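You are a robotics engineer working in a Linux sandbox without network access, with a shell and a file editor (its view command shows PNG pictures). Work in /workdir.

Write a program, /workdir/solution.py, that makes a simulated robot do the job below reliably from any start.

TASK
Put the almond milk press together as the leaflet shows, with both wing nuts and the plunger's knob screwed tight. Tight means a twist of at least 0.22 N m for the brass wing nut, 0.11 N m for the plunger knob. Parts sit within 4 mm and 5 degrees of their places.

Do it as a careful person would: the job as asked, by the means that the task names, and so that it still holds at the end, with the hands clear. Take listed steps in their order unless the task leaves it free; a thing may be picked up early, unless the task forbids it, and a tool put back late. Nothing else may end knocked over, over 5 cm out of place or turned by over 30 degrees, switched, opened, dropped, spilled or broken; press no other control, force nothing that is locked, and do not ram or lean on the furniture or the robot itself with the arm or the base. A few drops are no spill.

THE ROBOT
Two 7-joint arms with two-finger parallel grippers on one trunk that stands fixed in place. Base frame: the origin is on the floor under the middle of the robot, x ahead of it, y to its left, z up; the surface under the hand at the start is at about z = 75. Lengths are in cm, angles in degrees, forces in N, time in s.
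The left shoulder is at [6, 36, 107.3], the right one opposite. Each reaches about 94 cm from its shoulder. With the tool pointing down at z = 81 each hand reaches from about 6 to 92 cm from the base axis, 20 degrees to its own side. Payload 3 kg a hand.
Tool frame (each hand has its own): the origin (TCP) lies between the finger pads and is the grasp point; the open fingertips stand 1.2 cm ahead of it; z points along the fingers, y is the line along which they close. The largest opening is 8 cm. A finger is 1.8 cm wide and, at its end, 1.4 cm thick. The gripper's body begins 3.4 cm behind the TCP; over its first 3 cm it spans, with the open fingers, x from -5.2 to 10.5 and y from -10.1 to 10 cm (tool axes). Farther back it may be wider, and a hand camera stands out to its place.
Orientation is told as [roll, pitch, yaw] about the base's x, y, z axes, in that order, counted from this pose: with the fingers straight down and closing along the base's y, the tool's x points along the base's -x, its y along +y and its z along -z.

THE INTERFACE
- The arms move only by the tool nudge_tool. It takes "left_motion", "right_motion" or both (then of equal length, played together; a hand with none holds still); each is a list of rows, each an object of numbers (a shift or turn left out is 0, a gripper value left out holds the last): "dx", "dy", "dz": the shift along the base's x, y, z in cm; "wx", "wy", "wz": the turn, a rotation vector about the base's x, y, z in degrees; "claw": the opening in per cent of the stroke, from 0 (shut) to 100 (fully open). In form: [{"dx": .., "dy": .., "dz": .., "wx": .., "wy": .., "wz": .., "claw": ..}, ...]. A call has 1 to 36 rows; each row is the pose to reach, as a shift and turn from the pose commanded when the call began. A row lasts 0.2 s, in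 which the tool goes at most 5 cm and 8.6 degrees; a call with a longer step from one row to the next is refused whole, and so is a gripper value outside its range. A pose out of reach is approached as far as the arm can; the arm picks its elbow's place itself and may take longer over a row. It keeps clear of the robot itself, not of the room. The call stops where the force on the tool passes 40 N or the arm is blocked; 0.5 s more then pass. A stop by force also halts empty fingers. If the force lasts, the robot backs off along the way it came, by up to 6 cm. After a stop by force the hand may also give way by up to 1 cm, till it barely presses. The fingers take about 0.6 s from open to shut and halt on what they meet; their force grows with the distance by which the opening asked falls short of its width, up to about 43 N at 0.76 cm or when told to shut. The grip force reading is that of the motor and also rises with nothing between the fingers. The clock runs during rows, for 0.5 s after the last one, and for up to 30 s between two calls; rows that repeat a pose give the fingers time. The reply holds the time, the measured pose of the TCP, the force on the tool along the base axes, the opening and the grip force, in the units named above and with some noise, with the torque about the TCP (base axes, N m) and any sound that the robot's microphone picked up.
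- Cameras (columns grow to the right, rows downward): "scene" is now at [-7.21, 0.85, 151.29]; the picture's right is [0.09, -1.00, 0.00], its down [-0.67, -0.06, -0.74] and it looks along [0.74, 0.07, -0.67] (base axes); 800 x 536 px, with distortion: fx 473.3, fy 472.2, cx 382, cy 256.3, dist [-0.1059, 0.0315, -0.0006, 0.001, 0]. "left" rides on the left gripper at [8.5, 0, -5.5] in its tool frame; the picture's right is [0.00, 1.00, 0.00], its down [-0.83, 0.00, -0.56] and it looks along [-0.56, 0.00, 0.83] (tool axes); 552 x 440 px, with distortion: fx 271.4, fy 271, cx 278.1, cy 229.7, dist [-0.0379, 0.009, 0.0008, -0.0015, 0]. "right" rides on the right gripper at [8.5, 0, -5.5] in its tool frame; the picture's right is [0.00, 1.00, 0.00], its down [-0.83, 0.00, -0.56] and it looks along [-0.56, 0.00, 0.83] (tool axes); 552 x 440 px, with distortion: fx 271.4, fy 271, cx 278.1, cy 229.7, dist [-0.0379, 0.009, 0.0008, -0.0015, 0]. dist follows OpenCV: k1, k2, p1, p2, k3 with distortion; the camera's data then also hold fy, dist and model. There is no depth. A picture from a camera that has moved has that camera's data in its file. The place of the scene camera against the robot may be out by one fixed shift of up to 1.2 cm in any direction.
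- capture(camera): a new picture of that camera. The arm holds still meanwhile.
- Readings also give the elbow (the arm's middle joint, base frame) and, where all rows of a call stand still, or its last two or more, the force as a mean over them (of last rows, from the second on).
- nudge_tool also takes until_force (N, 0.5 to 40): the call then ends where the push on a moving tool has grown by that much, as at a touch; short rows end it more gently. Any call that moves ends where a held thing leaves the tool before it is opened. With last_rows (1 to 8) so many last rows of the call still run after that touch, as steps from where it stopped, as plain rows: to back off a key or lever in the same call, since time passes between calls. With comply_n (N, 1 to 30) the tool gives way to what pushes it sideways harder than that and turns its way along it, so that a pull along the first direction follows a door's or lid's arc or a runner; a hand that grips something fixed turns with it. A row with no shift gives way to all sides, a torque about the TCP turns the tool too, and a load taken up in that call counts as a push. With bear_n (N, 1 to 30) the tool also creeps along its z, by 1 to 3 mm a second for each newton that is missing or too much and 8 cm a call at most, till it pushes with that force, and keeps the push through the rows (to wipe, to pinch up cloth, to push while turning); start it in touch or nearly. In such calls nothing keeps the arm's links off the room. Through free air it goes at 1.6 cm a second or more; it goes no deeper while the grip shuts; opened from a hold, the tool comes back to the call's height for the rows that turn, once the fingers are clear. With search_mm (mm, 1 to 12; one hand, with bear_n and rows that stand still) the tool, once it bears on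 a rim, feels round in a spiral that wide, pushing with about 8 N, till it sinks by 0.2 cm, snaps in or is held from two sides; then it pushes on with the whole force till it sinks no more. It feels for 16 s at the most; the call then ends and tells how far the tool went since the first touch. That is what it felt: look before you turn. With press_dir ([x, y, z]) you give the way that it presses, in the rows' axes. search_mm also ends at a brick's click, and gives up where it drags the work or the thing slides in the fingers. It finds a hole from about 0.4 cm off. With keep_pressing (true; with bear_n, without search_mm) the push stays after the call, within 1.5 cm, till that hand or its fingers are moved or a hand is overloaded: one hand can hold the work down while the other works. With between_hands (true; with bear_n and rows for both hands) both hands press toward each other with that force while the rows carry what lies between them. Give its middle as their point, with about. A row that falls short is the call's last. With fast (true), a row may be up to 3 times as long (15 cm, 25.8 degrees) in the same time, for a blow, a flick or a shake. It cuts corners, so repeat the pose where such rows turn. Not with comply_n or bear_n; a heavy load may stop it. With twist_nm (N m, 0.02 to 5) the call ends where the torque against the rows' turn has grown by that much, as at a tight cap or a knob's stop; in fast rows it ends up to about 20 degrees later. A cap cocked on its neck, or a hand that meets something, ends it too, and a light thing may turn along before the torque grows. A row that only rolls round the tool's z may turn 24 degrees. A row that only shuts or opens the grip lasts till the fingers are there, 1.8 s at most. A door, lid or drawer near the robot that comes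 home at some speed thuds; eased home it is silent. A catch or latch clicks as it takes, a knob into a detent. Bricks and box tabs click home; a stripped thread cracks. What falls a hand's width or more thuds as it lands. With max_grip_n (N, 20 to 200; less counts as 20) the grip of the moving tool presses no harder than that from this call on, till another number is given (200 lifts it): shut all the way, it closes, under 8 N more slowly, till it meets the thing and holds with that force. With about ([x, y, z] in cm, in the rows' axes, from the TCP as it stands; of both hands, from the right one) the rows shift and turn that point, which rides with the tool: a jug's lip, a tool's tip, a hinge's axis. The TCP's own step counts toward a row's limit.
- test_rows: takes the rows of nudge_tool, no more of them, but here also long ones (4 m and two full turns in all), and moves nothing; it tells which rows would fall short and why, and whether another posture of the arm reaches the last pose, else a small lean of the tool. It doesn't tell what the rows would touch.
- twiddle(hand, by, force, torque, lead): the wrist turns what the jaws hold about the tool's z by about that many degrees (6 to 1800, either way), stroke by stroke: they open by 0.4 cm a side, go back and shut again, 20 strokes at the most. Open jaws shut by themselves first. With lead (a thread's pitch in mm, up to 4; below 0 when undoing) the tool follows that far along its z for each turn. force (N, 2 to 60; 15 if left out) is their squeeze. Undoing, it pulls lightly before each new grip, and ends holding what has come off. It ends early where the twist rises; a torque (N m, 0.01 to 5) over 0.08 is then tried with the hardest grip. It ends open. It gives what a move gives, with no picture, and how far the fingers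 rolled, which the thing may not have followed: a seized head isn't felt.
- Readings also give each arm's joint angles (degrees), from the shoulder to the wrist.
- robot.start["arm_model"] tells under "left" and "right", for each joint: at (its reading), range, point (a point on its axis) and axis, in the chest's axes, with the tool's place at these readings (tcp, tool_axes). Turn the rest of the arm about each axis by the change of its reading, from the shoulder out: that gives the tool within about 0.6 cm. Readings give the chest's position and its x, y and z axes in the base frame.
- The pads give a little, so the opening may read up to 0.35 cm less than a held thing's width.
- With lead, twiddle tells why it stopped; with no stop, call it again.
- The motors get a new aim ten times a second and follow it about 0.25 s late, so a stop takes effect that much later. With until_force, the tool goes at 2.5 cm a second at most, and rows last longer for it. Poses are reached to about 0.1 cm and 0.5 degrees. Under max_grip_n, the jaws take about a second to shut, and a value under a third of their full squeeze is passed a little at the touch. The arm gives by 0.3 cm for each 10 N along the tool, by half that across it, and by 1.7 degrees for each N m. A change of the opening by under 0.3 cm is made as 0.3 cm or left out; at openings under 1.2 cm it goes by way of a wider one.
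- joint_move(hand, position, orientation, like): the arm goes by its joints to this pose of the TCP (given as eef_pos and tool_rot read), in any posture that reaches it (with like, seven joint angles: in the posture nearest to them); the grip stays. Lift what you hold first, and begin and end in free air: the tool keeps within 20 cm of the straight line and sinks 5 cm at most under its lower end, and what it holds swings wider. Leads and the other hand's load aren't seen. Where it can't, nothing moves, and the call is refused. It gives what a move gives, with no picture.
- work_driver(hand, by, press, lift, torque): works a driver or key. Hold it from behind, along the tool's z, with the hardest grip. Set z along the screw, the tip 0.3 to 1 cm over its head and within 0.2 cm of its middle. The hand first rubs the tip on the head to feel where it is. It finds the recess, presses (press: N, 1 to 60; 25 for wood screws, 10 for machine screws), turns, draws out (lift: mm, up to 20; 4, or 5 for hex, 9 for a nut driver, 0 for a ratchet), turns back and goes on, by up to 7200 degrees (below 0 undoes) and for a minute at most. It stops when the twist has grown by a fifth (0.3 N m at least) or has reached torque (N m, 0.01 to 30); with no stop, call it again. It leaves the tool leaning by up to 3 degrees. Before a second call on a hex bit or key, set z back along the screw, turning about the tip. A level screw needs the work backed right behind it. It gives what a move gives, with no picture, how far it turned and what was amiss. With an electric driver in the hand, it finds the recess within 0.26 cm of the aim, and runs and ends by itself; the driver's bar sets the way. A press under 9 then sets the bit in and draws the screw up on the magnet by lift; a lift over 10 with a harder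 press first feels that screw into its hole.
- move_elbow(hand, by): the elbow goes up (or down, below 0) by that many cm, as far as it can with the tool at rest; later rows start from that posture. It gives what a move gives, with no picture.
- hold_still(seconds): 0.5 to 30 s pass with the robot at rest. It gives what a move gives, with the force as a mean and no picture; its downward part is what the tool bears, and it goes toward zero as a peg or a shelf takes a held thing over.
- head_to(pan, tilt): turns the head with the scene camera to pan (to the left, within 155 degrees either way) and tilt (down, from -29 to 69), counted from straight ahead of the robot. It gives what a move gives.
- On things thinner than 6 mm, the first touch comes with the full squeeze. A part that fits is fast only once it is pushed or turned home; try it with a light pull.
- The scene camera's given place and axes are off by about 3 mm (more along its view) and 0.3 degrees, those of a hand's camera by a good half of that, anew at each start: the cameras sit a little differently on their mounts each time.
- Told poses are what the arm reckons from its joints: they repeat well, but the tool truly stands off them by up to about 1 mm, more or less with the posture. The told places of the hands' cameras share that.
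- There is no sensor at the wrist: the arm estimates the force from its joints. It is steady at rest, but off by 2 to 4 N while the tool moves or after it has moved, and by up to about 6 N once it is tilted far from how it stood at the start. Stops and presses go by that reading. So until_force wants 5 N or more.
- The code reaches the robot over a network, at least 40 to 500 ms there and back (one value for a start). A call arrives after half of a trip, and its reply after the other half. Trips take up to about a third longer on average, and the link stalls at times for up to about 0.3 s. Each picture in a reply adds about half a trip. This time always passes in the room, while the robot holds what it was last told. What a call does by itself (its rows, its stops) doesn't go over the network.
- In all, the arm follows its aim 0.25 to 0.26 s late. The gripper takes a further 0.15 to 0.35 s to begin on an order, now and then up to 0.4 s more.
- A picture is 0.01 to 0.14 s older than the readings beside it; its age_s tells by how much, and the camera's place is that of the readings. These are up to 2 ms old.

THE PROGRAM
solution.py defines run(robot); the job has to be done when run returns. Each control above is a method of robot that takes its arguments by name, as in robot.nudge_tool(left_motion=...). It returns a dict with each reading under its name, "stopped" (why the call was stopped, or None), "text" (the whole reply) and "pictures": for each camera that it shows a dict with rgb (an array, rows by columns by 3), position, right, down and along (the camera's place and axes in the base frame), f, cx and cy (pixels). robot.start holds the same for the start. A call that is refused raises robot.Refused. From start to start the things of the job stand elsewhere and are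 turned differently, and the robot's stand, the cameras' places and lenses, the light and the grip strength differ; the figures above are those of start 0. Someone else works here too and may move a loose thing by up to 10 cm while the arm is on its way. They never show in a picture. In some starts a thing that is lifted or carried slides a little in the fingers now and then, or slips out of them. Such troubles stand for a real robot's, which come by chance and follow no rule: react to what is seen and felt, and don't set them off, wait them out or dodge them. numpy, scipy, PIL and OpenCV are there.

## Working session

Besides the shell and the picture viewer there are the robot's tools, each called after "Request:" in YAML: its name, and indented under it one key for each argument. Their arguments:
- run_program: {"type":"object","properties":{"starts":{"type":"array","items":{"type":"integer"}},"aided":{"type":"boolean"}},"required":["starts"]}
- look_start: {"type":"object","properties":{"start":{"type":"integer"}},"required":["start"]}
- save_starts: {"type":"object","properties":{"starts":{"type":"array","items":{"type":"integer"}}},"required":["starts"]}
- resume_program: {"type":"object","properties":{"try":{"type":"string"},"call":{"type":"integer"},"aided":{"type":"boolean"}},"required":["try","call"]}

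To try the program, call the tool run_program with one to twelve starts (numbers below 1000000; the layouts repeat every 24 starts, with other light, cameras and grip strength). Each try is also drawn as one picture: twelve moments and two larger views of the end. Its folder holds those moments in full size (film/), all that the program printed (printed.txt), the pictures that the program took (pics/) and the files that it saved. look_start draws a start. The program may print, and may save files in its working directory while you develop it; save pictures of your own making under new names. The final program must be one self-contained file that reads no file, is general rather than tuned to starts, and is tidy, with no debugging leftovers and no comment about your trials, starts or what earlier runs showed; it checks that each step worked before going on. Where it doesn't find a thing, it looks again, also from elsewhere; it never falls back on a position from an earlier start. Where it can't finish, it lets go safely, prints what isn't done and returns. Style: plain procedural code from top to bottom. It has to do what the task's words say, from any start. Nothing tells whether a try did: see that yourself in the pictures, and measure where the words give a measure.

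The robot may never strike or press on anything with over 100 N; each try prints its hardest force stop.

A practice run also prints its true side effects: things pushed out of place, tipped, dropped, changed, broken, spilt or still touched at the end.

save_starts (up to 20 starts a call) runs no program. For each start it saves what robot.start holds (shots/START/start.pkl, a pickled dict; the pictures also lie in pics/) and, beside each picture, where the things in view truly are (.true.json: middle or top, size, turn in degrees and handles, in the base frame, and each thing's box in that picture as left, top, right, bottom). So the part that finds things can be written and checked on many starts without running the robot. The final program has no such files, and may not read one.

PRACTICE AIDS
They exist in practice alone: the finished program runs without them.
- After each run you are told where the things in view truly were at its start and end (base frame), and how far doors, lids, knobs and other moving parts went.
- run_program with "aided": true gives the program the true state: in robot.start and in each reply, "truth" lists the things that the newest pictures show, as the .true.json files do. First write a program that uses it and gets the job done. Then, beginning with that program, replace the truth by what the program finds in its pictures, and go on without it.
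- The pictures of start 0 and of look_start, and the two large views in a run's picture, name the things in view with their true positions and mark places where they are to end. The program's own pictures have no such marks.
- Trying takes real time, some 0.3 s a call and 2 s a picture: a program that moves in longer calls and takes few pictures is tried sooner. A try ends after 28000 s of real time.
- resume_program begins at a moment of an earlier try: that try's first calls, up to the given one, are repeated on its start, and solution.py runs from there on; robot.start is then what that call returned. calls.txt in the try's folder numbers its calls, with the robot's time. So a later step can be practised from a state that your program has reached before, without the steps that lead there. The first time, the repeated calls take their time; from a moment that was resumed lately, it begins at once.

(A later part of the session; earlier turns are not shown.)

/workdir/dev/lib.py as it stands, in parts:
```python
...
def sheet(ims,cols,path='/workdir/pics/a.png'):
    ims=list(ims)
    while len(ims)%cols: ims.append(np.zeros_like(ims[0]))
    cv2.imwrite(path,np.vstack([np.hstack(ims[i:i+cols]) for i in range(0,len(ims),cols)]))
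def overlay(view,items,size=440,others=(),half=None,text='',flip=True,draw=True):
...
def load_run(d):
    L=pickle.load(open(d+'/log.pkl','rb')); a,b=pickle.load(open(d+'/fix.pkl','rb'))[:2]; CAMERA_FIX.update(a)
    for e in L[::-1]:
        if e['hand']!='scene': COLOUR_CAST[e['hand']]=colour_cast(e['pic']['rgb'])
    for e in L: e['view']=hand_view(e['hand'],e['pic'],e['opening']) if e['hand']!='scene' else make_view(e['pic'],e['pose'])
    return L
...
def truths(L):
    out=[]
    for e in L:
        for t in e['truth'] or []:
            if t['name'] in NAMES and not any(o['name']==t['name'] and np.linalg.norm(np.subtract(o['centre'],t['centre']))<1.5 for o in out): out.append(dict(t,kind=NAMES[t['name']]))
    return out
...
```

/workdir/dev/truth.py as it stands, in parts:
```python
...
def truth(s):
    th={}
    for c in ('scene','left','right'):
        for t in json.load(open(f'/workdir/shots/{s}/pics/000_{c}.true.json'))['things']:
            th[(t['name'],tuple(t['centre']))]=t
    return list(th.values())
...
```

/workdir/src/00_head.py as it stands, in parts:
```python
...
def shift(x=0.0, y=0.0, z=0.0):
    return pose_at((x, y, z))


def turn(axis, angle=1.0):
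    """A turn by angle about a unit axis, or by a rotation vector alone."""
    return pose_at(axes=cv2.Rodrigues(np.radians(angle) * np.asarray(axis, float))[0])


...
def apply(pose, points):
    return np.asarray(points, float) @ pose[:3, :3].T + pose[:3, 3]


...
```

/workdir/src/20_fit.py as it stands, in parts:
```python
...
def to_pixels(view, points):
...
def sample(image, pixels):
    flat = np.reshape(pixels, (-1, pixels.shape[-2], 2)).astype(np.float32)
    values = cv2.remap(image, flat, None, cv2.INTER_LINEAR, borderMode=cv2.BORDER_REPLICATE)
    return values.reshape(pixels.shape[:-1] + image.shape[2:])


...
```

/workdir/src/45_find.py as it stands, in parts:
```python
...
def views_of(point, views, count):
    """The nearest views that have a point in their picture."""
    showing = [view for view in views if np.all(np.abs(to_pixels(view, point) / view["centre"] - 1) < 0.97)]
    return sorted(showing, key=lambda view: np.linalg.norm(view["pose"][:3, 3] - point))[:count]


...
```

```bash
cd /workdir && cat dev/lib.py dev/x0.py dev/x1.py dev/x2.py dev/x3.py dev/t6.py dev/truth.py dev/build.sh dev/mk.sh; ls runs
```

```text
import glob,pickle,json,sys,time
for f in sorted(glob.glob('/workdir/src/*.py')): exec(compile(open(f).read(),f,'exec'))
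np.set_printoptions(suppress=True,precision=3,linewidth=160)
def told_pose(pic):
    A=np.array([pic['right'],pic['down'],pic['along']],float).T
    return pose_at(pic['position'],Rotation.from_matrix(A).as_matrix())
def sheet(ims,cols,path='/workdir/pics/a.png'):
    ims=list(ims)
    while len(ims)%cols: ims.append(np.zeros_like(ims[0]))
    cv2.imwrite(path,np.vstack([np.hstack(ims[i:i+cols]) for i in range(0,len(ims),cols)]))
def overlay(view,items,size=440,others=(),half=None,text='',flip=True,draw=True):
    pts=np.vstack([to_pixels(view,apply(p,SHAPES[k]['edges'][::3,:3])) for k,p in items[:1]])
    c=(pts.min(0)+pts.max(0))/2; half=half or max(12,(pts.max(0)-pts.min(0)).max()*0.6)
    s=size/(2*half)*(-1 if flip and view['rgb'].shape[1]<700 else 1)
    M=np.array([[s,0,size/2-s*c[0]],[0,s,size/2-s*c[1]]])
    im=cv2.warpAffine(np.ascontiguousarray(view['rgb'][...,::-1]),M,(size,size),flags=cv2.INTER_CUBIC)
    for k,p in items if draw else ():
        e=seen_edges(k,p,view,others)
        if not len(e): continue
        sup=edge_support(view,p,e)
        for u,q in zip((to_pixels(view,apply(p,e[:,:3]))-c)*s+size/2,sup):
            cv2.circle(im,(int(u[0]*16),int(u[1]*16)),18,(0,255,0) if q>.5 else (0,0,255),-1,cv2.LINE_AA,4)
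    cv2.putText(im,text,(3,14),0,0.5,(255,0,0),1,cv2.LINE_AA)
    return im
def true_pose(kind,c,yaw=0,lying=False):
    R=turn(Z,yaw)@(turn(X,90) if lying else np.eye(4))
    return pose_at(c)@R@pose_at(-SHAPES[kind]['middle'])
def load_log(run):
    d=sorted(glob.glob(f'/workdir/runs/{run}*'))[-1]
    L=pickle.load(open(d+'/log.pkl','rb')); a,b=pickle.load(open(d+'/fix.pkl','rb')); CAMERA_FIX.update(a)
    for e in L: e['view']=hand_view(e['hand'],e['pic'],e['opening']) if e['hand']!='scene' else make_view(e['pic'],e['pose'])
    return L
def raw(e,size=None):
    im=np.ascontiguousarray(e['pic']['rgb'][::-1,::-1,::-1] if e['hand']!='scene' else e['pic']['rgb'][...,::-1])
    im=cv2.resize(im,size or (552,440),interpolation=cv2.INTER_CUBIC); cv2.putText(im,e['tag'],(3,14),0,.5,(0,0,255),1); return im
def load_run(d):
    L=pickle.load(open(d+'/log.pkl','rb')); a,b=pickle.load(open(d+'/fix.pkl','rb'))[:2]; CAMERA_FIX.update(a)
    for e in L[::-1]:
        if e['hand']!='scene': COLOUR_CAST[e['hand']]=colour_cast(e['pic']['rgb'])
    for e in L: e['view']=hand_view(e['hand'],e['pic'],e['opening']) if e['hand']!='scene' else make_view(e['pic'],e['pose'])
    return L
NAMES={'press base':'base','milk bowl':'bowl','white sieve stand':'stand','sieve disc':'disc','perforated cylinder':'cylinder','plunger':'plunger','walnut crossbar':'crossbar','black spacer sleeve':'sleeve','plunger knob':'knob','brass wing nut':'nut','drying board':'board','press leaflet':'leaflet'}
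def truths(L):
    out=[]
    for e in L:
        for t in e['truth'] or []:
            if t['name'] in NAMES and not any(o['name']==t['name'] and np.linalg.norm(np.subtract(o['centre'],t['centre']))<1.5 for o in out): out.append(dict(t,kind=NAMES[t['name']]))
    return out
def flat_pose(t): return shift(t['centre'][0],t['centre'][1],t['foot_top_z'][0])@turn(Z,t['yaw'])

import pickle
np.set_printoptions(suppress=True,precision=2,linewidth=160)
LOG=[]
def begin(robot):
    READING.update(robot.start)
    for h in HANDS:
        pic=robot.start['pictures'].get(h) if 'arm_model' in robot.start else None
        if pic is not None:
            calibrate_hand_camera(h,pic)
            READING_BIAS[h]=[offset_between(read_pose(h),camera_pose(pic)@inverse(CAMERA_MOUNT))]
    if not CAMERA_FIX:
        d=pickle.loads(FIXED); CAMERA_FIX.update(d[0]); READING_BIAS.update(d[1])
    pickle.dump((CAMERA_FIX,READING_BIAS),open('fix.pkl','wb'))
def snap(robot,h,tag):
    if h=='scene':
        r=robot.capture(camera='scene'); pic=r['pictures']['scene']; v=make_view(pic,camera_pose(pic))
    else:
        r=robot.capture(camera=h); pic=r['pictures'][h]; v=hand_view(h,pic,opening_of(h)); READING_BIAS[h].append(offset_between(read_pose(h),v['tool']))
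    LOG.append(dict(tag=tag,hand=h,pic=pic,pose=v['pose'],tool=v.get('tool'),opening=opening_of(h) if h!='scene' else 0,truth=r.get('truth')))
    pickle.dump(LOG,open('log.pkl','wb'))
    return v
def tr(name):
    return [(t['centre'],t['yaw'],t['tilt']) for t in READING.get('truth',[]) if name in t['name']]
def status(h,tag):
    r=READING; print(tag,'t',r['time_s'],'p',tool_pose(h)[:3,3],'F',r[h+'_ft_force'],'M',r[h+'_moment'],'w',r[h+'_grip_width'],'g',r[h+'_gripper_force'],'stop',r['stopped'],[ (k,v) for k,v in r.items() if 'sound' in k or 'heard' in k])
def down(p,yaw=0,lean=0,roll=0):
    return pose_at(p)@turn(Z,yaw)@turn(X,roll)@turn(Y,lean)@DOWN
def at_z(T,z):
    T=T.copy(); T[2,3]=z; return T
def over(robot,h,T,z=100,opening=None):
    a=tool_pose(h); up=at_z(a,max(z,a[2,3])); b=at_z(T,z)
    ra,rb=posture(h,np.array([up,b]))['roll']
    best=None
    for w in (0,1,-1):
        path=line_between(up,b,wind=w); rr=posture(h,np.array([up]+path))['roll']
        if np.abs(np.diff(rr)).max()<60: best=path; break
    s=follow(robot,h,(line_between(a,up) if up[2,3]>a[2,3]+.3 else [])+best,opening)
    if s: print('STOP',s)
def exact(robot,h,T,step=2):
    move(robot,h,T,step)
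    for _ in range(2):
        e=offset_between(tool_pose(h),T)
        if np.linalg.norm(e[:3])<.04 and np.linalg.norm(e[3:])<.2: break
        move(robot,h,T)
    return offset_between(tool_pose(h),T)
def pick(robot,h,T,opening,tag,z=100):
    over(robot,h,T,z,opening); move(robot,h,shift(z=5)@T); snap(robot,h,tag+' pre')
    print('err',exact(robot,h,T)); set_jaws(robot,h,0); status(h,tag+' gripped')
    move(robot,h,shift(z=4)@T,1); status(h,tag+' lifted'); snap(robot,h,tag+' held')
def put(robot,h,T,opening,tag,hover=2,z=100,extra=.5):
    over(robot,h,T,z); print('err',exact(robot,h,shift(z=hover)@T)); snap(robot,h,tag+' hover'); status(h,tag+' hover')
    move(robot,h,shift(z=-extra)@T,.5,until_force=6); status(h,tag+' down'); print('   short by',tool_pose(h)[2,3]-T[2,3])
    set_jaws(robot,h,opening); move(robot,h,shift(z=5)@tool_pose(h),1.5); snap(robot,h,tag+' placed')
def travel(robot,h,T,opening=None,load=None):
    spare,path=route(h,tool_pose(h),T,opening or opening_of(h),load)
    if spare<0: print('tight route',spare)
    P=[tool_pose(h)]
    for p in path: P+=line_between(P[-1],p,4.5,8)
    s=follow(robot,h,P[1:],opening)
    if s: print('STOP',s)
def park(robot,h): travel(robot,h,down((40,52*SIDE[h],108)))
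def transfer(robot,name,goal,rise,turns=ANY_TURN,hands=HANDS,extra=.5):
    k=kind_of(name); opts=GRASPS[k]; best=(np.inf,)
    for h in hands:
        a,ca=best_tool_poses(h,name,WORLD[name],look_alikes(k),opts,5)
        b,cb=best_tool_poses(h,name,goal,turns,opts,rise)
        c=ca+cb+[g['cost'] for g in opts]; i=c.argmin()
        if c[i]<best[0]: best=(c[i],h,opts[i],a[i],b[i])
    c,h,g,a,b=best; print('==',name,h,'cost',c,'lean',g['lean'],rpy(a),rpy(b))
    other='left' if h=='right' else 'right'
    if abs(tool_pose(other)[1,3])<50: park(robot,other)
    travel(robot,h,shift(z=5)@a,g['opening']); snap(robot,h,name+' pre')
    print('err',exact(robot,h,a)); set_jaws(robot,h,0); status(h,name+' gripped')
    move(robot,h,shift(z=4)@a,1); status(h,name+' lifted'); snap(robot,h,name+' held')
    travel(robot,h,shift(z=rise)@b,None,(name,inverse(g['pose'])))
    print('err',exact(robot,h,shift(z=rise)@b)); snap(robot,h,name+' hover'); status(h,name+' hover')
    move(robot,h,shift(z=-extra)@b,.5,until_force=6); status(h,name+' down'); print('   short by',tool_pose(h)[2,3]-b[2,3])
    set_jaws(robot,h,g['opening']); move(robot,h,shift(z=6)@tool_pose(h),1.5); snap(robot,h,name+' placed')
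    WORLD[name]=b@inverse(g['pose'])
    print([(t['name'],t['centre'],t['tilt']) for t in READING['truth'] if abs(t['centre'][0]-70)<3 and abs(t['centre'][1])<10])
def rpy(T): return Rotation.from_matrix((T@DOWN)[:3,:3]).as_euler('xyz',degrees=True).round()
B=shift(70,0,75)@turn(Z,-90)
def world6():
    WORLD.update({'base':B,'bowl':shift(75.6,22.7,76),'stand':shift(55.4,4.1,75)@turn(Z,122),'disc':shift(56.1,-39.3,76),'cylinder':shift(82.2,-10.7,75),'plunger':shift(79.4,-34,76),'sleeve 1':shift(71.8,33,76),'sleeve 2':shift(68.3,-30,76),'crossbar':shift(68.8,40.5,76),'knob':shift(68.5,-39.7,76),'board 1':shift(68.8,29.5,75)@turn(Z,90),'board 2':shift(68.8,-29.5,75)@turn(Z,90)})
def run(robot):
    begin(robot); world6()
    park(robot,'left'); park(robot,'right')
    snap(robot,'scene','start')
    transfer(robot,'bowl',B@shift(z=1.8),1.5)
    transfer(robot,'stand',B@shift(z=2.0),5)
    transfer(robot,'disc',B@shift(z=3.4),3.5)
    transfer(robot,'cylinder',B@shift(z=3.6),3.5)
    transfer(robot,'plunger',B@shift(z=3.6),8.5,extra=.5)
    transfer(robot,'sleeve 2',B@shift(POST_X,0,1.8+1.0),16.2,extra=0)
    transfer(robot,'sleeve 1',B@shift(-POST_X,0,1.8+1.0),16.2,extra=0)
    WORLD['sleeve 1'][2,3]=WORLD['sleeve 2'][2,3]=76.8
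    transfer(robot,'crossbar',B@shift(0,0,14.6),8.5,HALF_TURN)
    park(robot,'left'); park(robot,'right')
    snap(robot,'scene','end')
    travel(robot,'left',down((56,3,100),0,-15)); snap(robot,'left','all')
def still(h,n=1): return {h+'_motion':[dict(dx=0)]*n}
def built6():
    world6()
    WORLD.update({'bowl':B@shift(z=2.2),'stand':B@shift(z=2.6),'disc':B@shift(z=3.8),'cylinder':B@shift(z=4),'plunger':B@shift(z=4),'sleeve 1':B@shift(-POST_X,0,2.2),'sleeve 2':B@shift(POST_X,0,2.2),'crossbar':B@shift(z=15)})
    WORLD['nut 1']=pose_at((52.8,38.8,75.7))@turn(Z,-58)@turn(X,122)@pose_at(-SHAPES['nut']['middle'])
    WORLD['nut 2']=pose_at((51.3,-22.9,75.8))@turn(Z,-74)@turn(X,90)@pose_at(-SHAPES['nut']['middle'])
def plan(name,goal,rise,turns=ANY_TURN,hands=HANDS,opts=None):
    k=kind_of(name); opts=opts or GRASPS[k]; best=(np.inf,)
    for h in hands:
        a,ca=best_tool_poses(h,name,WORLD[name],look_alikes(k),opts,5)
        b,cb=best_tool_poses(h,name,goal,turns,opts,rise)
        c=ca+cb+[g['cost'] for g in opts]; i=c.argmin()
        if c[i]<best[0]: best=(c[i],h,opts[i],a[i],b[i])
    if len(best)==1: print('no plan'); return None
    c,h,g,a,b=best; print('==',name,h,'cost',c,'lean',g['lean'],a[:3,2],b[:3,2],{k:v for k,v in posture(h,np.array([a,b])).items() if k in('span','swing','bend','roll')})
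    return best
def extra(): print('   |',' / '.join(l for l in READING['text'].split('\n') if not any(l.startswith(k) for k in ('left_','right_','time_s','chest','head pan')))[:600])
def roll_rows(angle,n,dz=0,claw=None,dx=0,dy=0):
    return [dict(wz=angle*(i+1)/n,dz=dz*(i+1)/n,dx=float(dx),dy=float(dy),**({} if claw is None else dict(claw=claw))) for i in range(n)]
def brief(h,tag):
    r=READING; print(tag,'t',r['time_s'],tool_pose(h)[:3,3],'yaw %.1f'%heading_of(tool_pose(h)[:3,1]),'F',r[h+'_ft_force'],'Mz',r[h+'_moment'][2],'w',r[h+'_grip_width'],'g',r[h+'_gripper_force'],(r['stopped'] or '')[:60],[l for l in r['text'].split('\n') if 'sound' in l or 'hear' in l or 'crack' in l])
def moments(robot,h,n): return np.array([command(robot,'hold_still',seconds=.5)[h+'_moment'][2] for _ in range(n)])
def run(robot):
    begin(robot); built6(); h='right'; M=h+'_motion'
    def tell(): 
        snap(robot,h,'s'); print('     nut',[t for t in tr('nut') if t[0][2]>90],'base',tr('base'),'knob',[t for t in tr('knob') if t[0][2]>90],'plunger',[t for t in tr('plunger') if t[0][2]<90 and abs(t[0][1])<5])
    def steps(n,angle,**o):
        m=[command(robot,'nudge_tool',**{M:roll_rows(angle,2)},**o)[h+'_moment'][2] for _ in range(n)]
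        print('   steps',np.array(m),'mean %.2f'%np.mean(m)); brief(h,'   ')
    set_jaws(robot,h,5.2); tell(); c,yaw,_=tr('nut')[-1]
    # fork: tool x along the wings
    T=shift(c[0]-.08,c[1],c[2]-1.05+1.6)@turn(Z,yaw+180+20)@DOWN; print(posture(h,T[None])['roll'])
    path=line_between(tool_pose(h),T); 
    if posture(h,np.array(path))['roll'][-1]<-20: T=T@turn(Z,180)
    follow(robot,h,line_between(tool_pose(h),T,turn_step=20)); exact(robot,h,T); brief(h,'at'); extra(); tell()
    F=100*2.1/8
    command(robot,'nudge_tool',**{M:[dict(claw=F)]+roll_rows(-10,1)}); tell()
    for i in range(9):
        command(robot,'nudge_tool',**{M:roll_rows(-200,9,-.0625)},twist_nm=.45); brief(h,'fwd%d'%i)
        if i in(0,8): tell()
        if READING['stopped']: break
        rows=roll_rows(200,9); command(robot,'nudge_tool',**{M:[dict(claw=62)]+rows+[dict(rows[-1],claw=F)]})
    steps(6,-3)
    for i in range(3):
        command(robot,'nudge_tool',**{M:roll_rows(-182,36,-.05)},twist_nm=.3); brief(h,'slow'); tell()
        if READING['stopped']: break
        rows=roll_rows(200,9); command(robot,'nudge_tool',**{M:[dict(claw=62)]+rows+[dict(rows[-1],claw=F)]})
    for k in range(5): steps(4,-2); tell()
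    command(robot,'nudge_tool',**{M:roll_rows(25,3)}); set_jaws(robot,h,5.2); move(robot,h,shift(z=5)@tool_pose(h),1.5); tell()
    c,yaw,_=tr('base')[0]
    T=down((68.5,-39.7,78.9),0)
    travel(robot,h,shift(z=4)@T,5.8)
    exact(robot,h,T); set_jaws(robot,h,0); brief(h,'knob')
    move(robot,h,shift(z=-1)@T,.2,until_force=25); brief(h,'push'); command(robot,'hold_still',seconds=.5); brief(h,'push'); set_jaws(robot,h,5.8); brief(h,'open')
    exact(robot,h,T); set_jaws(robot,h,0); move(robot,h,shift(z=4)@T,1)
    G=down((c[0]+.03,c[1]+.03,95.8+2.9),100)
    travel(robot,h,shift(z=2)@G,None,('knob',inverse(T)@WORLD['knob'])); exact(robot,h,shift(z=.6)@G)
    move(robot,h,shift(z=-2)@G,.15,until_force=6); brief(h,'down'); tell()
    command(robot,'nudge_tool',**{M:[dict(dx=0)]*3},bear_n=10,search_mm=2); brief(h,'search'); extra(); tell()
    def regrip(angle):
        set_jaws(robot,h,5.4); brief(h,'  opened'); k=[t for t in tr('knob') if t[0][2]>90][0][0]; dz=k[2]-1.8+2.9-tool_pose(h)[2,3]
        rows=roll_rows(angle,12,dz); command(robot,'nudge_tool',**{M:rows+[dict(rows[-1],claw=0)]}); brief(h,'  regrip')
    for i in range(3):
        command(robot,'nudge_tool',**{M:roll_rows(-270,12)},bear_n=8); brief(h,'kbear%d'%i); tell(); regrip(270)
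    steps(6,-3,bear_n=8)
    for i in range(4):
        command(robot,'nudge_tool',**{M:roll_rows(-250,30)},bear_n=15,twist_nm=.25); brief(h,'kbear15 %d'%i); tell()
        if READING['stopped']: break
        regrip(250)
    for n in (10,20,30):
        regrip(60); steps(6,-10,bear_n=n); tell()
    set_jaws(robot,h,5.8); move(robot,h,shift(z=5)@tool_pose(h),1.5); tell()
    travel(robot,h,down((58,-2,100),0,-25)); snap(robot,h,'all')
def both(robot,L,R):
    a={h:tool_pose(h) for h in HANDS}; T=dict(left=L,right=R)
    n=max(len(line_between(a[h],T[h],4.5)) for h in HANDS)
    command(robot,'nudge_tool',**{h+'_motion':rows_for(a[h],[offset_by(a[h],offset_between(a[h],T[h])*(i+1)/n) for i in range(n)]) for h in HANDS})
def run(robot):
    begin(robot)
    for h in HANDS:
        LOG.append(dict(tag='start',hand=h,pic=robot.start['pictures'][h],opening=opening_of(h),truth=robot.start.get('truth')))
    for x,yl,yr in ((52,42,-14),(72,42,-14),(72,14,-42),(52,14,-42)):
        both(robot,down((x,yl,108)),down((x,yr,108)))
        for h in HANDS: snap(robot,h,'survey')
from lib import *
for d in sorted(glob.glob('../runs/016*'))[int(sys.argv[1]):int(sys.argv[2])]:
    L=load_run(d); T=truths(L); V=[e['view'] for e in L]; WORLD.clear(); out=[]
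    for name in ('base','board 1','board 2','sleeve 1','sleeve 2','crossbar','bowl','cylinder','plunger','stand','disc','knob','nut 1','nut 2'):
        t0=time.time(); k=kind_of(name)
        if k=='base': area=((55,-25),(88,20))
        else:
            x,y=WORLD['base'][:2,3]
            area=((x-24,y-66),(x+20,y+66)) if k!='board' else ((x-7,y+(30 if name[-1]=='1' else -30)-7),(x+7,y+(30 if name[-1]=='1' else -30)+7))
        p,sc=find(name,V,area)
        if p is None: out.append(name+' NONE'); continue
        WORLD[name]=p; c=middle_of(name)
        t=min((t for t in T if t['kind']==k),key=lambda t:np.linalg.norm(c[:2]-t['centre'][:2]))
        e=np.linalg.norm((c-t['centre'])[:2 if k=='board' else 3]); per={'base':180,'board':90,'stand':180,'crossbar':180,'nut':180}.get(k)
        dy=(heading_of(p[:3,0])-t['yaw']+per/2)%per-per/2 if per else 0; dt=tilt_of(p)-t['tilt']
        out.append('%s %.2f%s (%.0fs)'%(name,sc,' !!e%.1f y%.0f t%.0f/%d'%(e,dy,dt,t['tilt']) if e>.4 or abs(dy)>4 or abs(dt)>4 else '',time.time()-t0))
    print(d[-8:],'; '.join(out),flush=True)
import json,glob,pickle,sys
def truth(s):
    th={}
    for c in ('scene','left','right'):
        for t in json.load(open(f'/workdir/shots/{s}/pics/000_{c}.true.json'))['things']:
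            th[(t['name'],tuple(t['centre']))]=t
    return list(th.values())
if __name__=='__main__':
    allt={}
    for s in range(24):
        for t in truth(s): allt.setdefault(t['name'],[]).append((s,t))
    for n,l in allt.items():
        print(n, l[0][1]['size'])
        print('; '.join(f"{s}:{t['centre'][0]},{t['centre'][1]},{t['centre'][2]} y{t['yaw']:.0f} t{t['tilt']}"+(' SZ%s'%t['size'] if t['size']!=l[0][1]['size'] else '') for s,t in l))
#!/bin/bash
# build.sh [extra file]: concatenates the sources (and a trial script) into solution.py
cat /workdir/src/*.py "$@" > /workdir/solution.py
#!/bin/bash
# mk.sh RUN files...: builds a trial that resumes with RUN's calibration
run=$1; shift
/workdir/dev/build.sh /workdir/dev/x0.py /workdir/dev/x1.py "$@"
python3 -c "
import glob
print('FIXED=',repr(open(sorted(glob.glob('/workdir/runs/$run*'))[-1]+'/fix.pkl','rb').read()))" >> /workdir/solution.py
002_start1
004_start6
005_start6
006_start6
007_start6
008_start6
009_start6
010_start6
011_start6
012_start6
013_start6
014_start6
015_start6
016_start0
016_start11
016_start14
016_start16
016_start17
016_start18
016_start2
016_start21
016_start3
016_start4
016_start7
016_start8
```

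View /workdir/start0/pics/000_scene.png

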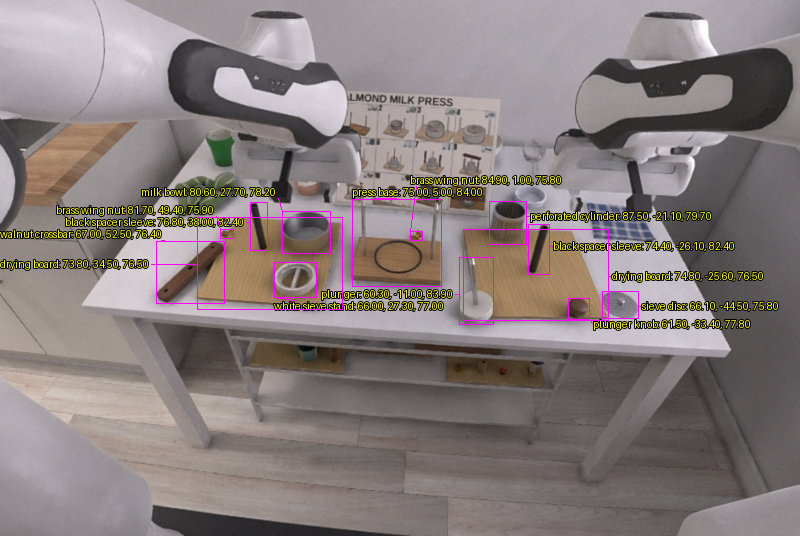

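```bash
cd /workdir/dev && (OMP_NUM_THREADS=1 python3 t6.py 0 6 > /tmp/a.txt 2>&1 & OMP_NUM_THREADS=1 python3 t6.py 6 12 > /tmp/b.txt 2>&1; wait); cat /tmp/a.txt /tmp/b.txt
```

```text
6_start0 base 0.73 (16s); board 1 0.60 (0s); board 2 0.22 !!e5.4 y-6 t0/0 (0s); sleeve 1 0.88 (0s); sleeve 2 0.87 (0s); crossbar 0.82 (1s); bowl 0.60 (1s); cylinder 0.33 !!e1.1 y0 t1/0 (1s); plunger 0.33 !!e1.7 y0 t-11/12 (6s); stand 0.74 (3s); disc 0.71 (1s); knob 0.77 (2s); nut 1 0.40 !!e0.3 y6 t-0/90 (1s); nut 2 0.29 !!e0.2 y5 t0/88 (1s)
_start11 base 0.60 (15s); board 1 0.40 (0s); board 2 0.40 !!e0.6 y0 t0/0 (1s); sleeve 1 0.89 (0s); sleeve 2 0.76 (0s); crossbar 0.84 (1s); bowl 0.63 (1s); cylinder 0.70 (1s); plunger 0.54 (6s); stand 0.71 (2s); disc 0.66 !!e0.5 y0 t-1/9 (1s); knob 0.88 (2s); nut 1 0.60 (1s); nut 2 0.43 (1s)
_start14 base 0.74 (14s); board 1 0.37 (0s); board 2 0.40 !!e0.7 y0 t0/0 (1s); sleeve 1 0.87 (0s); sleeve 2 0.73 (0s); crossbar 0.66 (1s); bowl 0.59 (1s); cylinder 0.77 (1s); plunger 0.57 (6s); stand 0.64 !!e0.1 y16 t1/0 (3s); disc 0.77 (1s); knob 0.88 (2s); nut 1 0.59 (1s); nut 2 0.54 (1s)
_start16 base 0.70 (14s); board 1 0.39 !!e0.5 y-2 t0/0 (0s); board 2 0.32 (0s); sleeve 1 0.89 (0s); sleeve 2 0.84 (0s); crossbar 0.76 (1s); bowl 0.60 (1s); cylinder 0.47 !!e1.1 y0 t-10/11 (1s); plunger 0.79 (6s); stand 0.66 (3s); disc 0.84 (1s); knob 0.83 (2s); nut 1 0.54 (2s); nut 2 0.44 (2s)
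_start17 base 0.43 (13s); board 1 0.61 (0s); board 2 0.41 (0s); sleeve 1 0.85 (0s); sleeve 2 0.81 (0s); crossbar 0.59 (1s); bowl 0.55 (1s); cylinder 0.44 (1s); plunger 0.67 (6s); stand 0.70 (2s); disc 0.87 (1s); knob 0.88 (2s); nut 1 0.44 (1s); nut 2 0.44 (2s)
Traceback (most recent call last):
  File "/workdir/dev/t6.py", line 10, in <module>
    p,sc=find(name,V,area)
         ~~~~^^^^^^^^^^^^^
  File "/workdir/src/45_find.py", line 155, in find
    for pose in likely_poses(kind, views, area, fallen, 9):
                ~~~~~~~~~~~~^^^^^^^^^^^^^^^^^^^^^^^^^^^^^^
  File "/workdir/src/45_find.py", line 115, in likely_poses
    places[:, 2] = TABLE if kind in ("board", "base") else level_at(places)
    ~~~~~~^^^^^^
IndexError: too many indices for array: array is 1-dimensional, but 2 were indexed
6_start2 base 0.58 (15s); board 1 0.46 (1s); board 2 0.39 (1s); sleeve 1 0.85 (0s); sleeve 2 0.81 (0s); crossbar 0.75 (1s); bowl 0.63 (1s); cylinder 0.66 (1s); plunger 0.65 (6s); stand 0.77 (3s); disc 0.73 (1s); knob 0.86 (2s); nut 1 0.53 (1s); nut 2 0.48 (1s)
_start21 base 0.66 (13s); board 1 0.40 (0s); board 2 0.45 !!e0.7 y0 t0/0 (0s); sleeve 1 0.89 (0s); sleeve 2 0.85 (0s); crossbar 0.67 (1s); bowl 0.58 (1s); cylinder 0.54 (1s); plunger 0.72 (6s); stand 0.63 (2s); disc 0.83 (1s); knob 0.84 (1s); nut 1 0.53 (2s); nut 2 0.52 (2s)
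6_start3 base 0.71 (13s); board 1 0.29 !!e0.6 y-2 t0/0 (0s); board 2 0.22 (1s); sleeve 1 0.87 (1s); sleeve 2 0.87 (0s); crossbar 0.85 (1s); bowl 0.61 (1s); cylinder 0.44 !!e0.7 y0 t-7/8 (1s); plunger 0.78 (6s); stand 0.74 (3s); disc 0.84 (1s); knob 0.81 (1s); nut 1 0.51 (1s); nut 2 0.29 !!e0.4 y10 t-14/137 (1s)
6_start4 base 0.69 (18s); board 1 0.34 !!e0.5 y-2 t0/0 (1s); board 2 0.47 (1s); sleeve 1 0.91 (0s); sleeve 2 0.87 (0s); crossbar 0.82 (1s); bowl 0.70 (1s); cylinder 0.53 !!e0.6 y0 t-8/8 (1s); plunger 0.71 (6s); stand 0.82 (3s); disc 0.74 (1s); knob 0.94 (1s); nut 1 0.56 (1s); nut 2 0.48 (1s)
Traceback (most recent call last):
  File "/workdir/dev/t6.py", line 10, in <module>
    p,sc=find(name,V,area)
         ~~~~^^^^^^^^^^^^^
  File "/workdir/src/45_find.py", line 155, in find
    for pose in likely_poses(kind, views, area, fallen, 9):
                ~~~~~~~~~~~~^^^^^^^^^^^^^^^^^^^^^^^^^^^^^^
  File "/workdir/src/45_find.py", line 115, in likely_poses
    places[:, 2] = TABLE if kind in ("board", "base") else level_at(places)
    ~~~~~~^^^^^^
IndexError: too many indices for array: array is 1-dimensional, but 2 were indexed
```

```bash
cd /workdir && ls src dev
```

```text
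dev:
base.py
build.sh
geo.py
lib.py
mk.sh
ortho.py
t1.py
t2.py
t3.py
t4.py
t5.py
t6.py
truth.py
x0.py
x1.py
x2.py
x3.py

src:
00_head.py
10_shapes.py
20_fit.py
30_arm.py
40_robot.py
45_find.py
50_plan.py
```

```bash
cd /workdir/dev && cat > t7.py <<'E'
from lib import *
ims=[]
for s,b in ((0,1),(3,0),(14,1)):
    L=load_run('../runs/016_start%d'%s); T=truths(L); V=[e['view'] for e in L]
    t=sorted([t for t in T if t['kind']=='board'],key=lambda t:-t['centre'][1])[b]; print(t)
    p=shift(t['centre'][0],t['centre'][1],75)@turn(Z,t['yaw'])
    for v in views_of(p[:3,3],V,2): ims.append(overlay(v,[('board',p)],500,half=270))
sheet(ims,3)
E
python3 t7.py
```

```text
{'name': 'drying board', 'centre': [74.8, -25.6, 76.5], 'size': [28.0, 29.0, 3.0], 'yaw': -86.0, 'tilt': 0, 'foot_top_z': [75.0, 78.0], 'kind': 'board'}
{'name': 'drying board', 'centre': [62.9, 23.9, 76.5], 'size': [28.0, 29.0, 3.0], 'yaw': -90.0, 'tilt': 0, 'foot_top_z': [75.0, 78.0], 'kind': 'board'}
{'name': 'drying board', 'centre': [63.9, -35.9, 76.5], 'size': [28.0, 29.0, 3.0], 'yaw': -81.0, 'tilt': 0, 'foot_top_z': [75.0, 78.0], 'kind': 'board'}
```

View /workdir/pics/a.png

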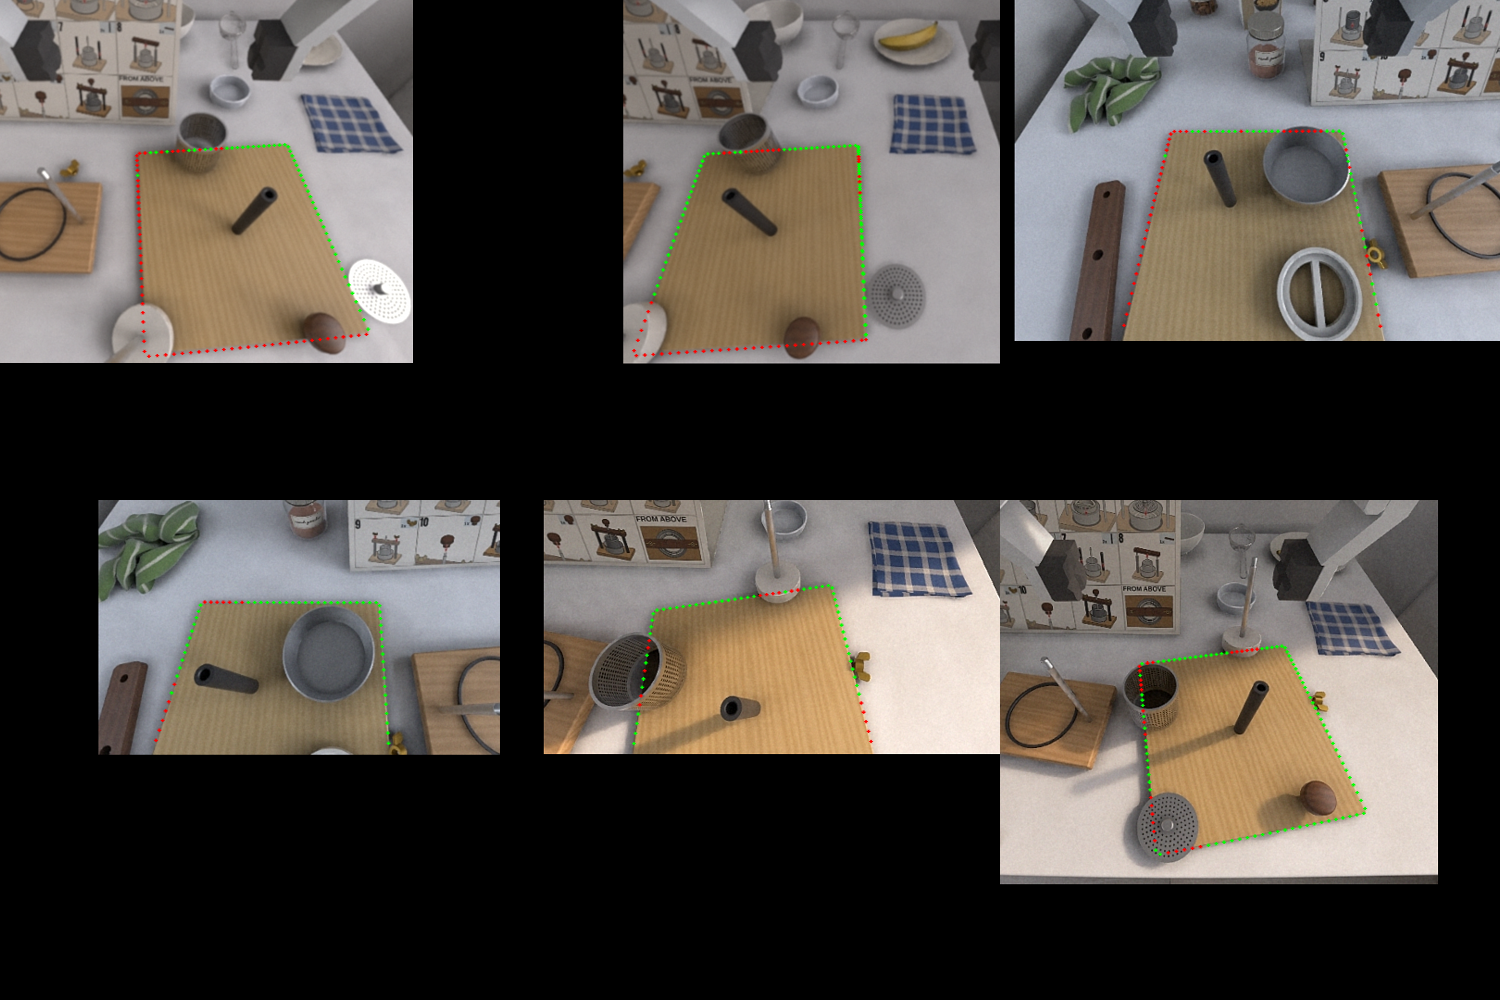

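```bash
cd /workdir/dev && cat > t7.py <<'E'
from lib import *
import truth as TR
for s in range(24):
    T=TR.truth(s); b=[t for t in T if t['name']=='press base'][0]; l=[t for t in T if t['name']=='press leaflet']
    print(s,b['centre'][:2],b['yaw'],[(np.round(np.subtract(t['centre'],b['centre'])[:2],1).tolist(),t['yaw']) for t in l][:1],[(t['centre'],t['tilt']) for t in T if 'nut' in t['name']])
print(l[0])
L=load_run('../runs/016_start3'); T=truths(L); t=[t for t in T if t['kind']=='leaflet'][0]; print(t)
V=[e['view'] for e in L]
v=views_of(np.array(t['centre'])-(5,0,5),V,3)
sheet([cv2.resize(np.ascontiguousarray(x['rgb'][::-1,::-1,::-1]),None,fx=1.3,fy=1.3,interpolation=cv2.INTER_CUBIC) for x in v[:2]],2)
E
python3 t7.py
```

```text
0 [75.0, 5.0] -90.0 [] [([67.0, 52.5, 76.4], 6), ([81.7, 49.4, 75.9], 88), ([84.9, 1.0, 75.8], 90)]
1 [70.0, -5.0] -90.0 [] [([68.8, 35.5, 76.8], 0), ([56.2, 8.0, 75.8], 90), ([66.7, -18.9, 75.7], 122)]
2 [69.2, 0.7] -90.0 [] [([68.8, 40.5, 76.8], 0), ([76.8, 33.6, 76.8], 90), ([60.4, -48.0, 75.8], 90)]
3 [63.8, -4.3] -87.0 [] [([58.9, 43.1, 75.8], 0), ([59.2, 8.7, 75.9], 137), ([79.1, -40.0, 76.8], 90)]
4 [70.5, -0.1] -64.0 [] [([68.8, 40.5, 76.8], 0), ([51.7, 19.5, 75.8], 90), ([77.6, -26.4, 76.8], 90)]
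5 [63.4, -5.6] -94.0 [] [([71.5, 40.1, 76.5], 12), ([48.5, 13.6, 76.2], 64), ([59.4, -41.8, 76.8], 90)]
6 [70.0, 0.0] -90.0 [([29.1, -0.5], -89.0)] [([68.8, 40.5, 76.8], 0), ([52.8, 38.8, 75.7], 122), ([51.3, -22.9, 75.8], 90)]
7 [75.0, -15.0] -90.0 [] [([67.4, 33.0, 75.8], 0), ([61.8, 27.8, 76.8], 90), ([91.1, -46.4, 75.8], 90)]
8 [75.0, 5.0] -90.0 [] [([73.8, 45.5, 76.8], 0), ([83.0, 37.5, 76.8], 90), ([90.6, -11.5, 75.8], 90)]
9 [68.4, 5.3] -89.0 [] [([67.5, 53.6, 75.8], 0), ([79.8, 43.6, 76.8], 90), ([68.8, -35.3, 76.8], 90)]
10 [75.6, 4.4] -91.0 [] [([69.0, 52.4, 76.3], 7), ([58.3, 36.6, 75.8], 90), ([72.3, -14.2, 76.8], 90)]
11 [69.3, -15.6] -85.0 [] [([68.8, 25.5, 76.8], 0), ([63.9, 32.4, 75.8], 90), ([59.3, -54.0, 76.8], 90)]
12 [70.4, -5.0] -92.0 [] [([66.6, 44.0, 75.8], 0), ([51.9, 4.2, 75.8], 90), ([52.8, -39.9, 76.0], 77)]
13 [70.5, -5.5] -92.0 [] [([74.6, 42.2, 75.8], 0), ([53.3, 32.4, 75.9], 89), ([58.3, -49.3, 75.9], 88)]
14 [65.5, -5.6] -99.0 [] [([69.6, 43.1, 76.3], 6), ([48.5, -1.6, 75.8], 90), ([68.4, -50.8, 75.8], 90)]
15 [70.0, 0.0] -90.0 [] [([75.2, 47.3, 76.3], 7), ([51.7, 35.8, 75.8], 90), ([61.5, -34.8, 76.8], 90)]
16 [75.3, -14.2] -87.0 [] [([65.7, 30.8, 75.8], 0), ([60.0, -4.6, 75.8], 90), ([82.5, -56.8, 76.8], 90)]
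17 [65.6, -4.4] -98.0 [] [([63.6, 35.6, 76.8], 0), ([72.1, 27.6, 76.8], 90), ([66.9, -31.6, 76.8], 90)]
18 [78.7, 1.6] -90.0 [] [([78.8, 40.5, 76.8], 0), ([77.4, 46.1, 75.8], 90), ([64.1, -8.6, 75.8], 90)]
19 [65.0, -10.0] -90.0 [] [([58.8, 38.8, 75.8], 0), ([53.2, 4.1, 75.8], 90), ([67.5, -36.7, 76.8], 90)]
20 [70.0, -5.0] -90.0 [] [([71.7, 44.6, 75.8], 0), ([67.5, 7.7, 75.8], 90), ([81.8, -17.8, 75.8], 90)]
21 [75.0, -10.0] -90.0 [] [([73.8, 30.5, 76.8], 0), ([70.0, 37.0, 75.8], 90), ([70.0, -28.8, 76.8], 90)]
22 [70.3, -5.4] -95.0 [] [([70.8, 42.4, 75.8], 0), ([67.0, 7.5, 75.8], 90), ([52.7, -6.8, 75.8], 90)]
23 [70.0, -10.0] -90.0 [] [([76.8, 35.9, 76.4], 9), ([55.9, -1.5, 75.8], 90), ([66.5, -56.2, 75.8], 90)]Traceback (most recent call last):
  File "/workdir/dev/t7.py", line 6, in <module>
    print(l[0])
          ~^^^
IndexError: list index out of range
```

View /workdir/pics/a.png

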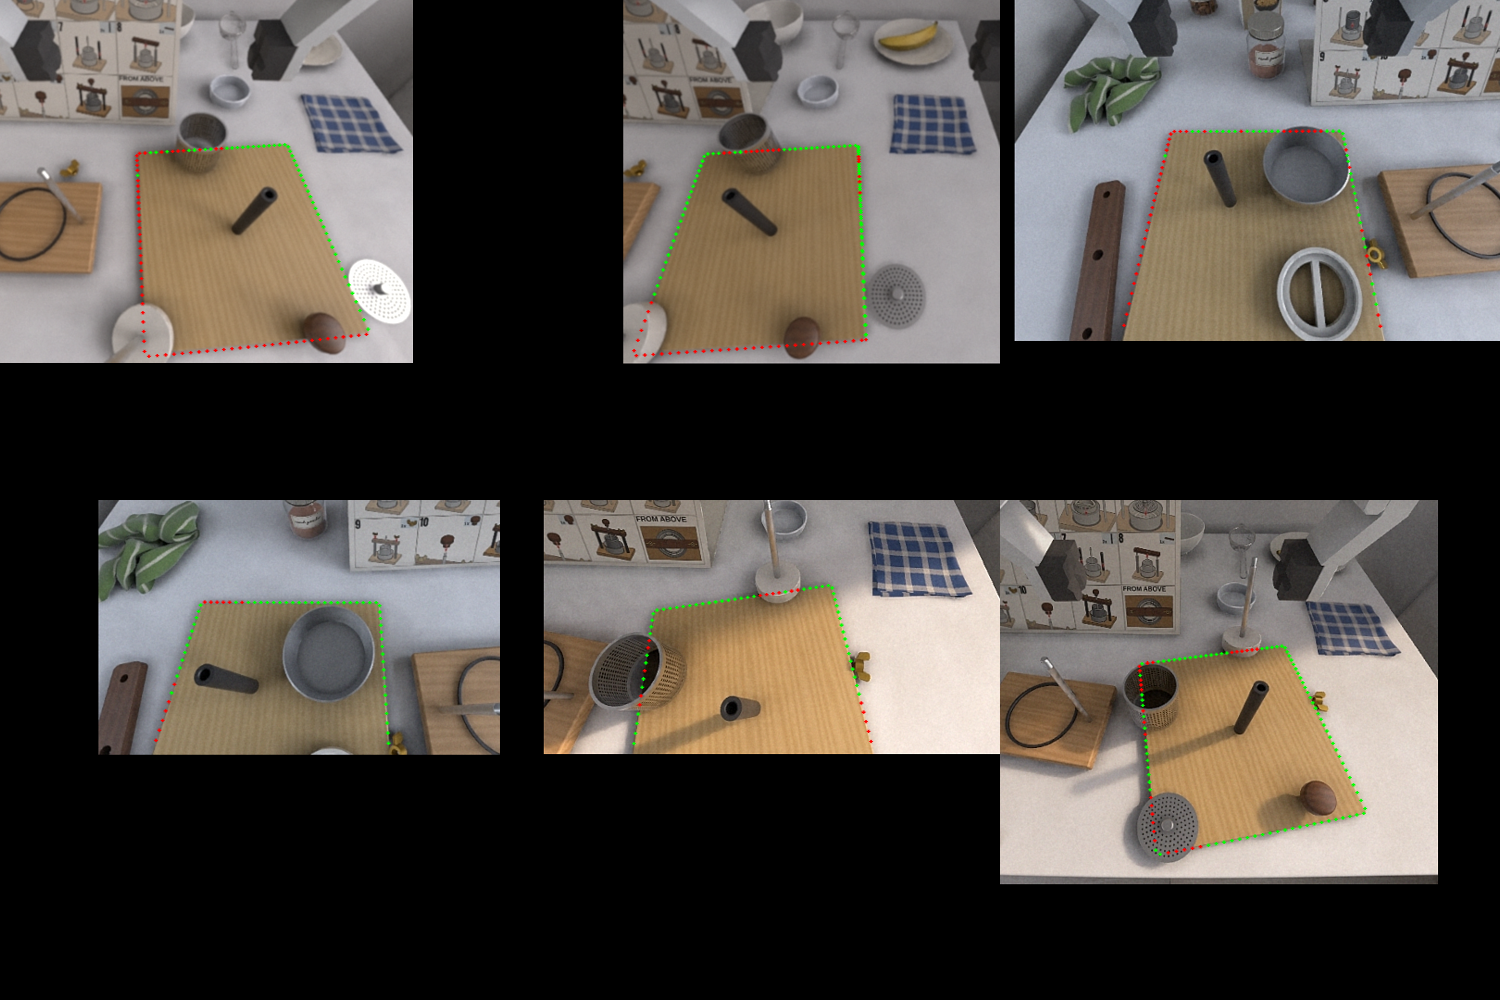

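```bash
cd /workdir/dev && cat > t7.py <<'E'
from lib import *
ims=[]
for s,(bx,by) in ((2,(69.2,0.7)),(21,(75,-10))):
    L=load_run('../runs/016_start%d'%s); V=[e['view'] for e in L]
    P=shift(bx+19.4,by,75)@turn(Y,19.3)
    u,w=np.meshgrid(np.arange(26,-26,-.08),np.arange(32,-4,-.08))
    pts=apply(P,np.stack([0*u,u,w],-1))
    v=sorted(V,key=lambda v:abs(v['pose'][1,3]-by)+v['pose'][0,3]*.5)[:2]
    for x in v:
        im=sample(np.ascontiguousarray(x['rgb'][...,::-1]),to_pixels(x,pts)).copy()
        for k in range(-25,26,5): cv2.putText(im,str(k),(int((26-k)/.08),448),0,.35,(0,0,255)); cv2.line(im,(int((26-k)/.08),430),(int((26-k)/.08),440),(0,0,255))
        for k in range(0,31,5): cv2.putText(im,'-'+str(k),(0,int((32-k)/.08)+3),0,.35,(0,0,255))
        ims.append(im)
sheet(ims,2)
E
python3 t7.py
```

```text
(no output)
```

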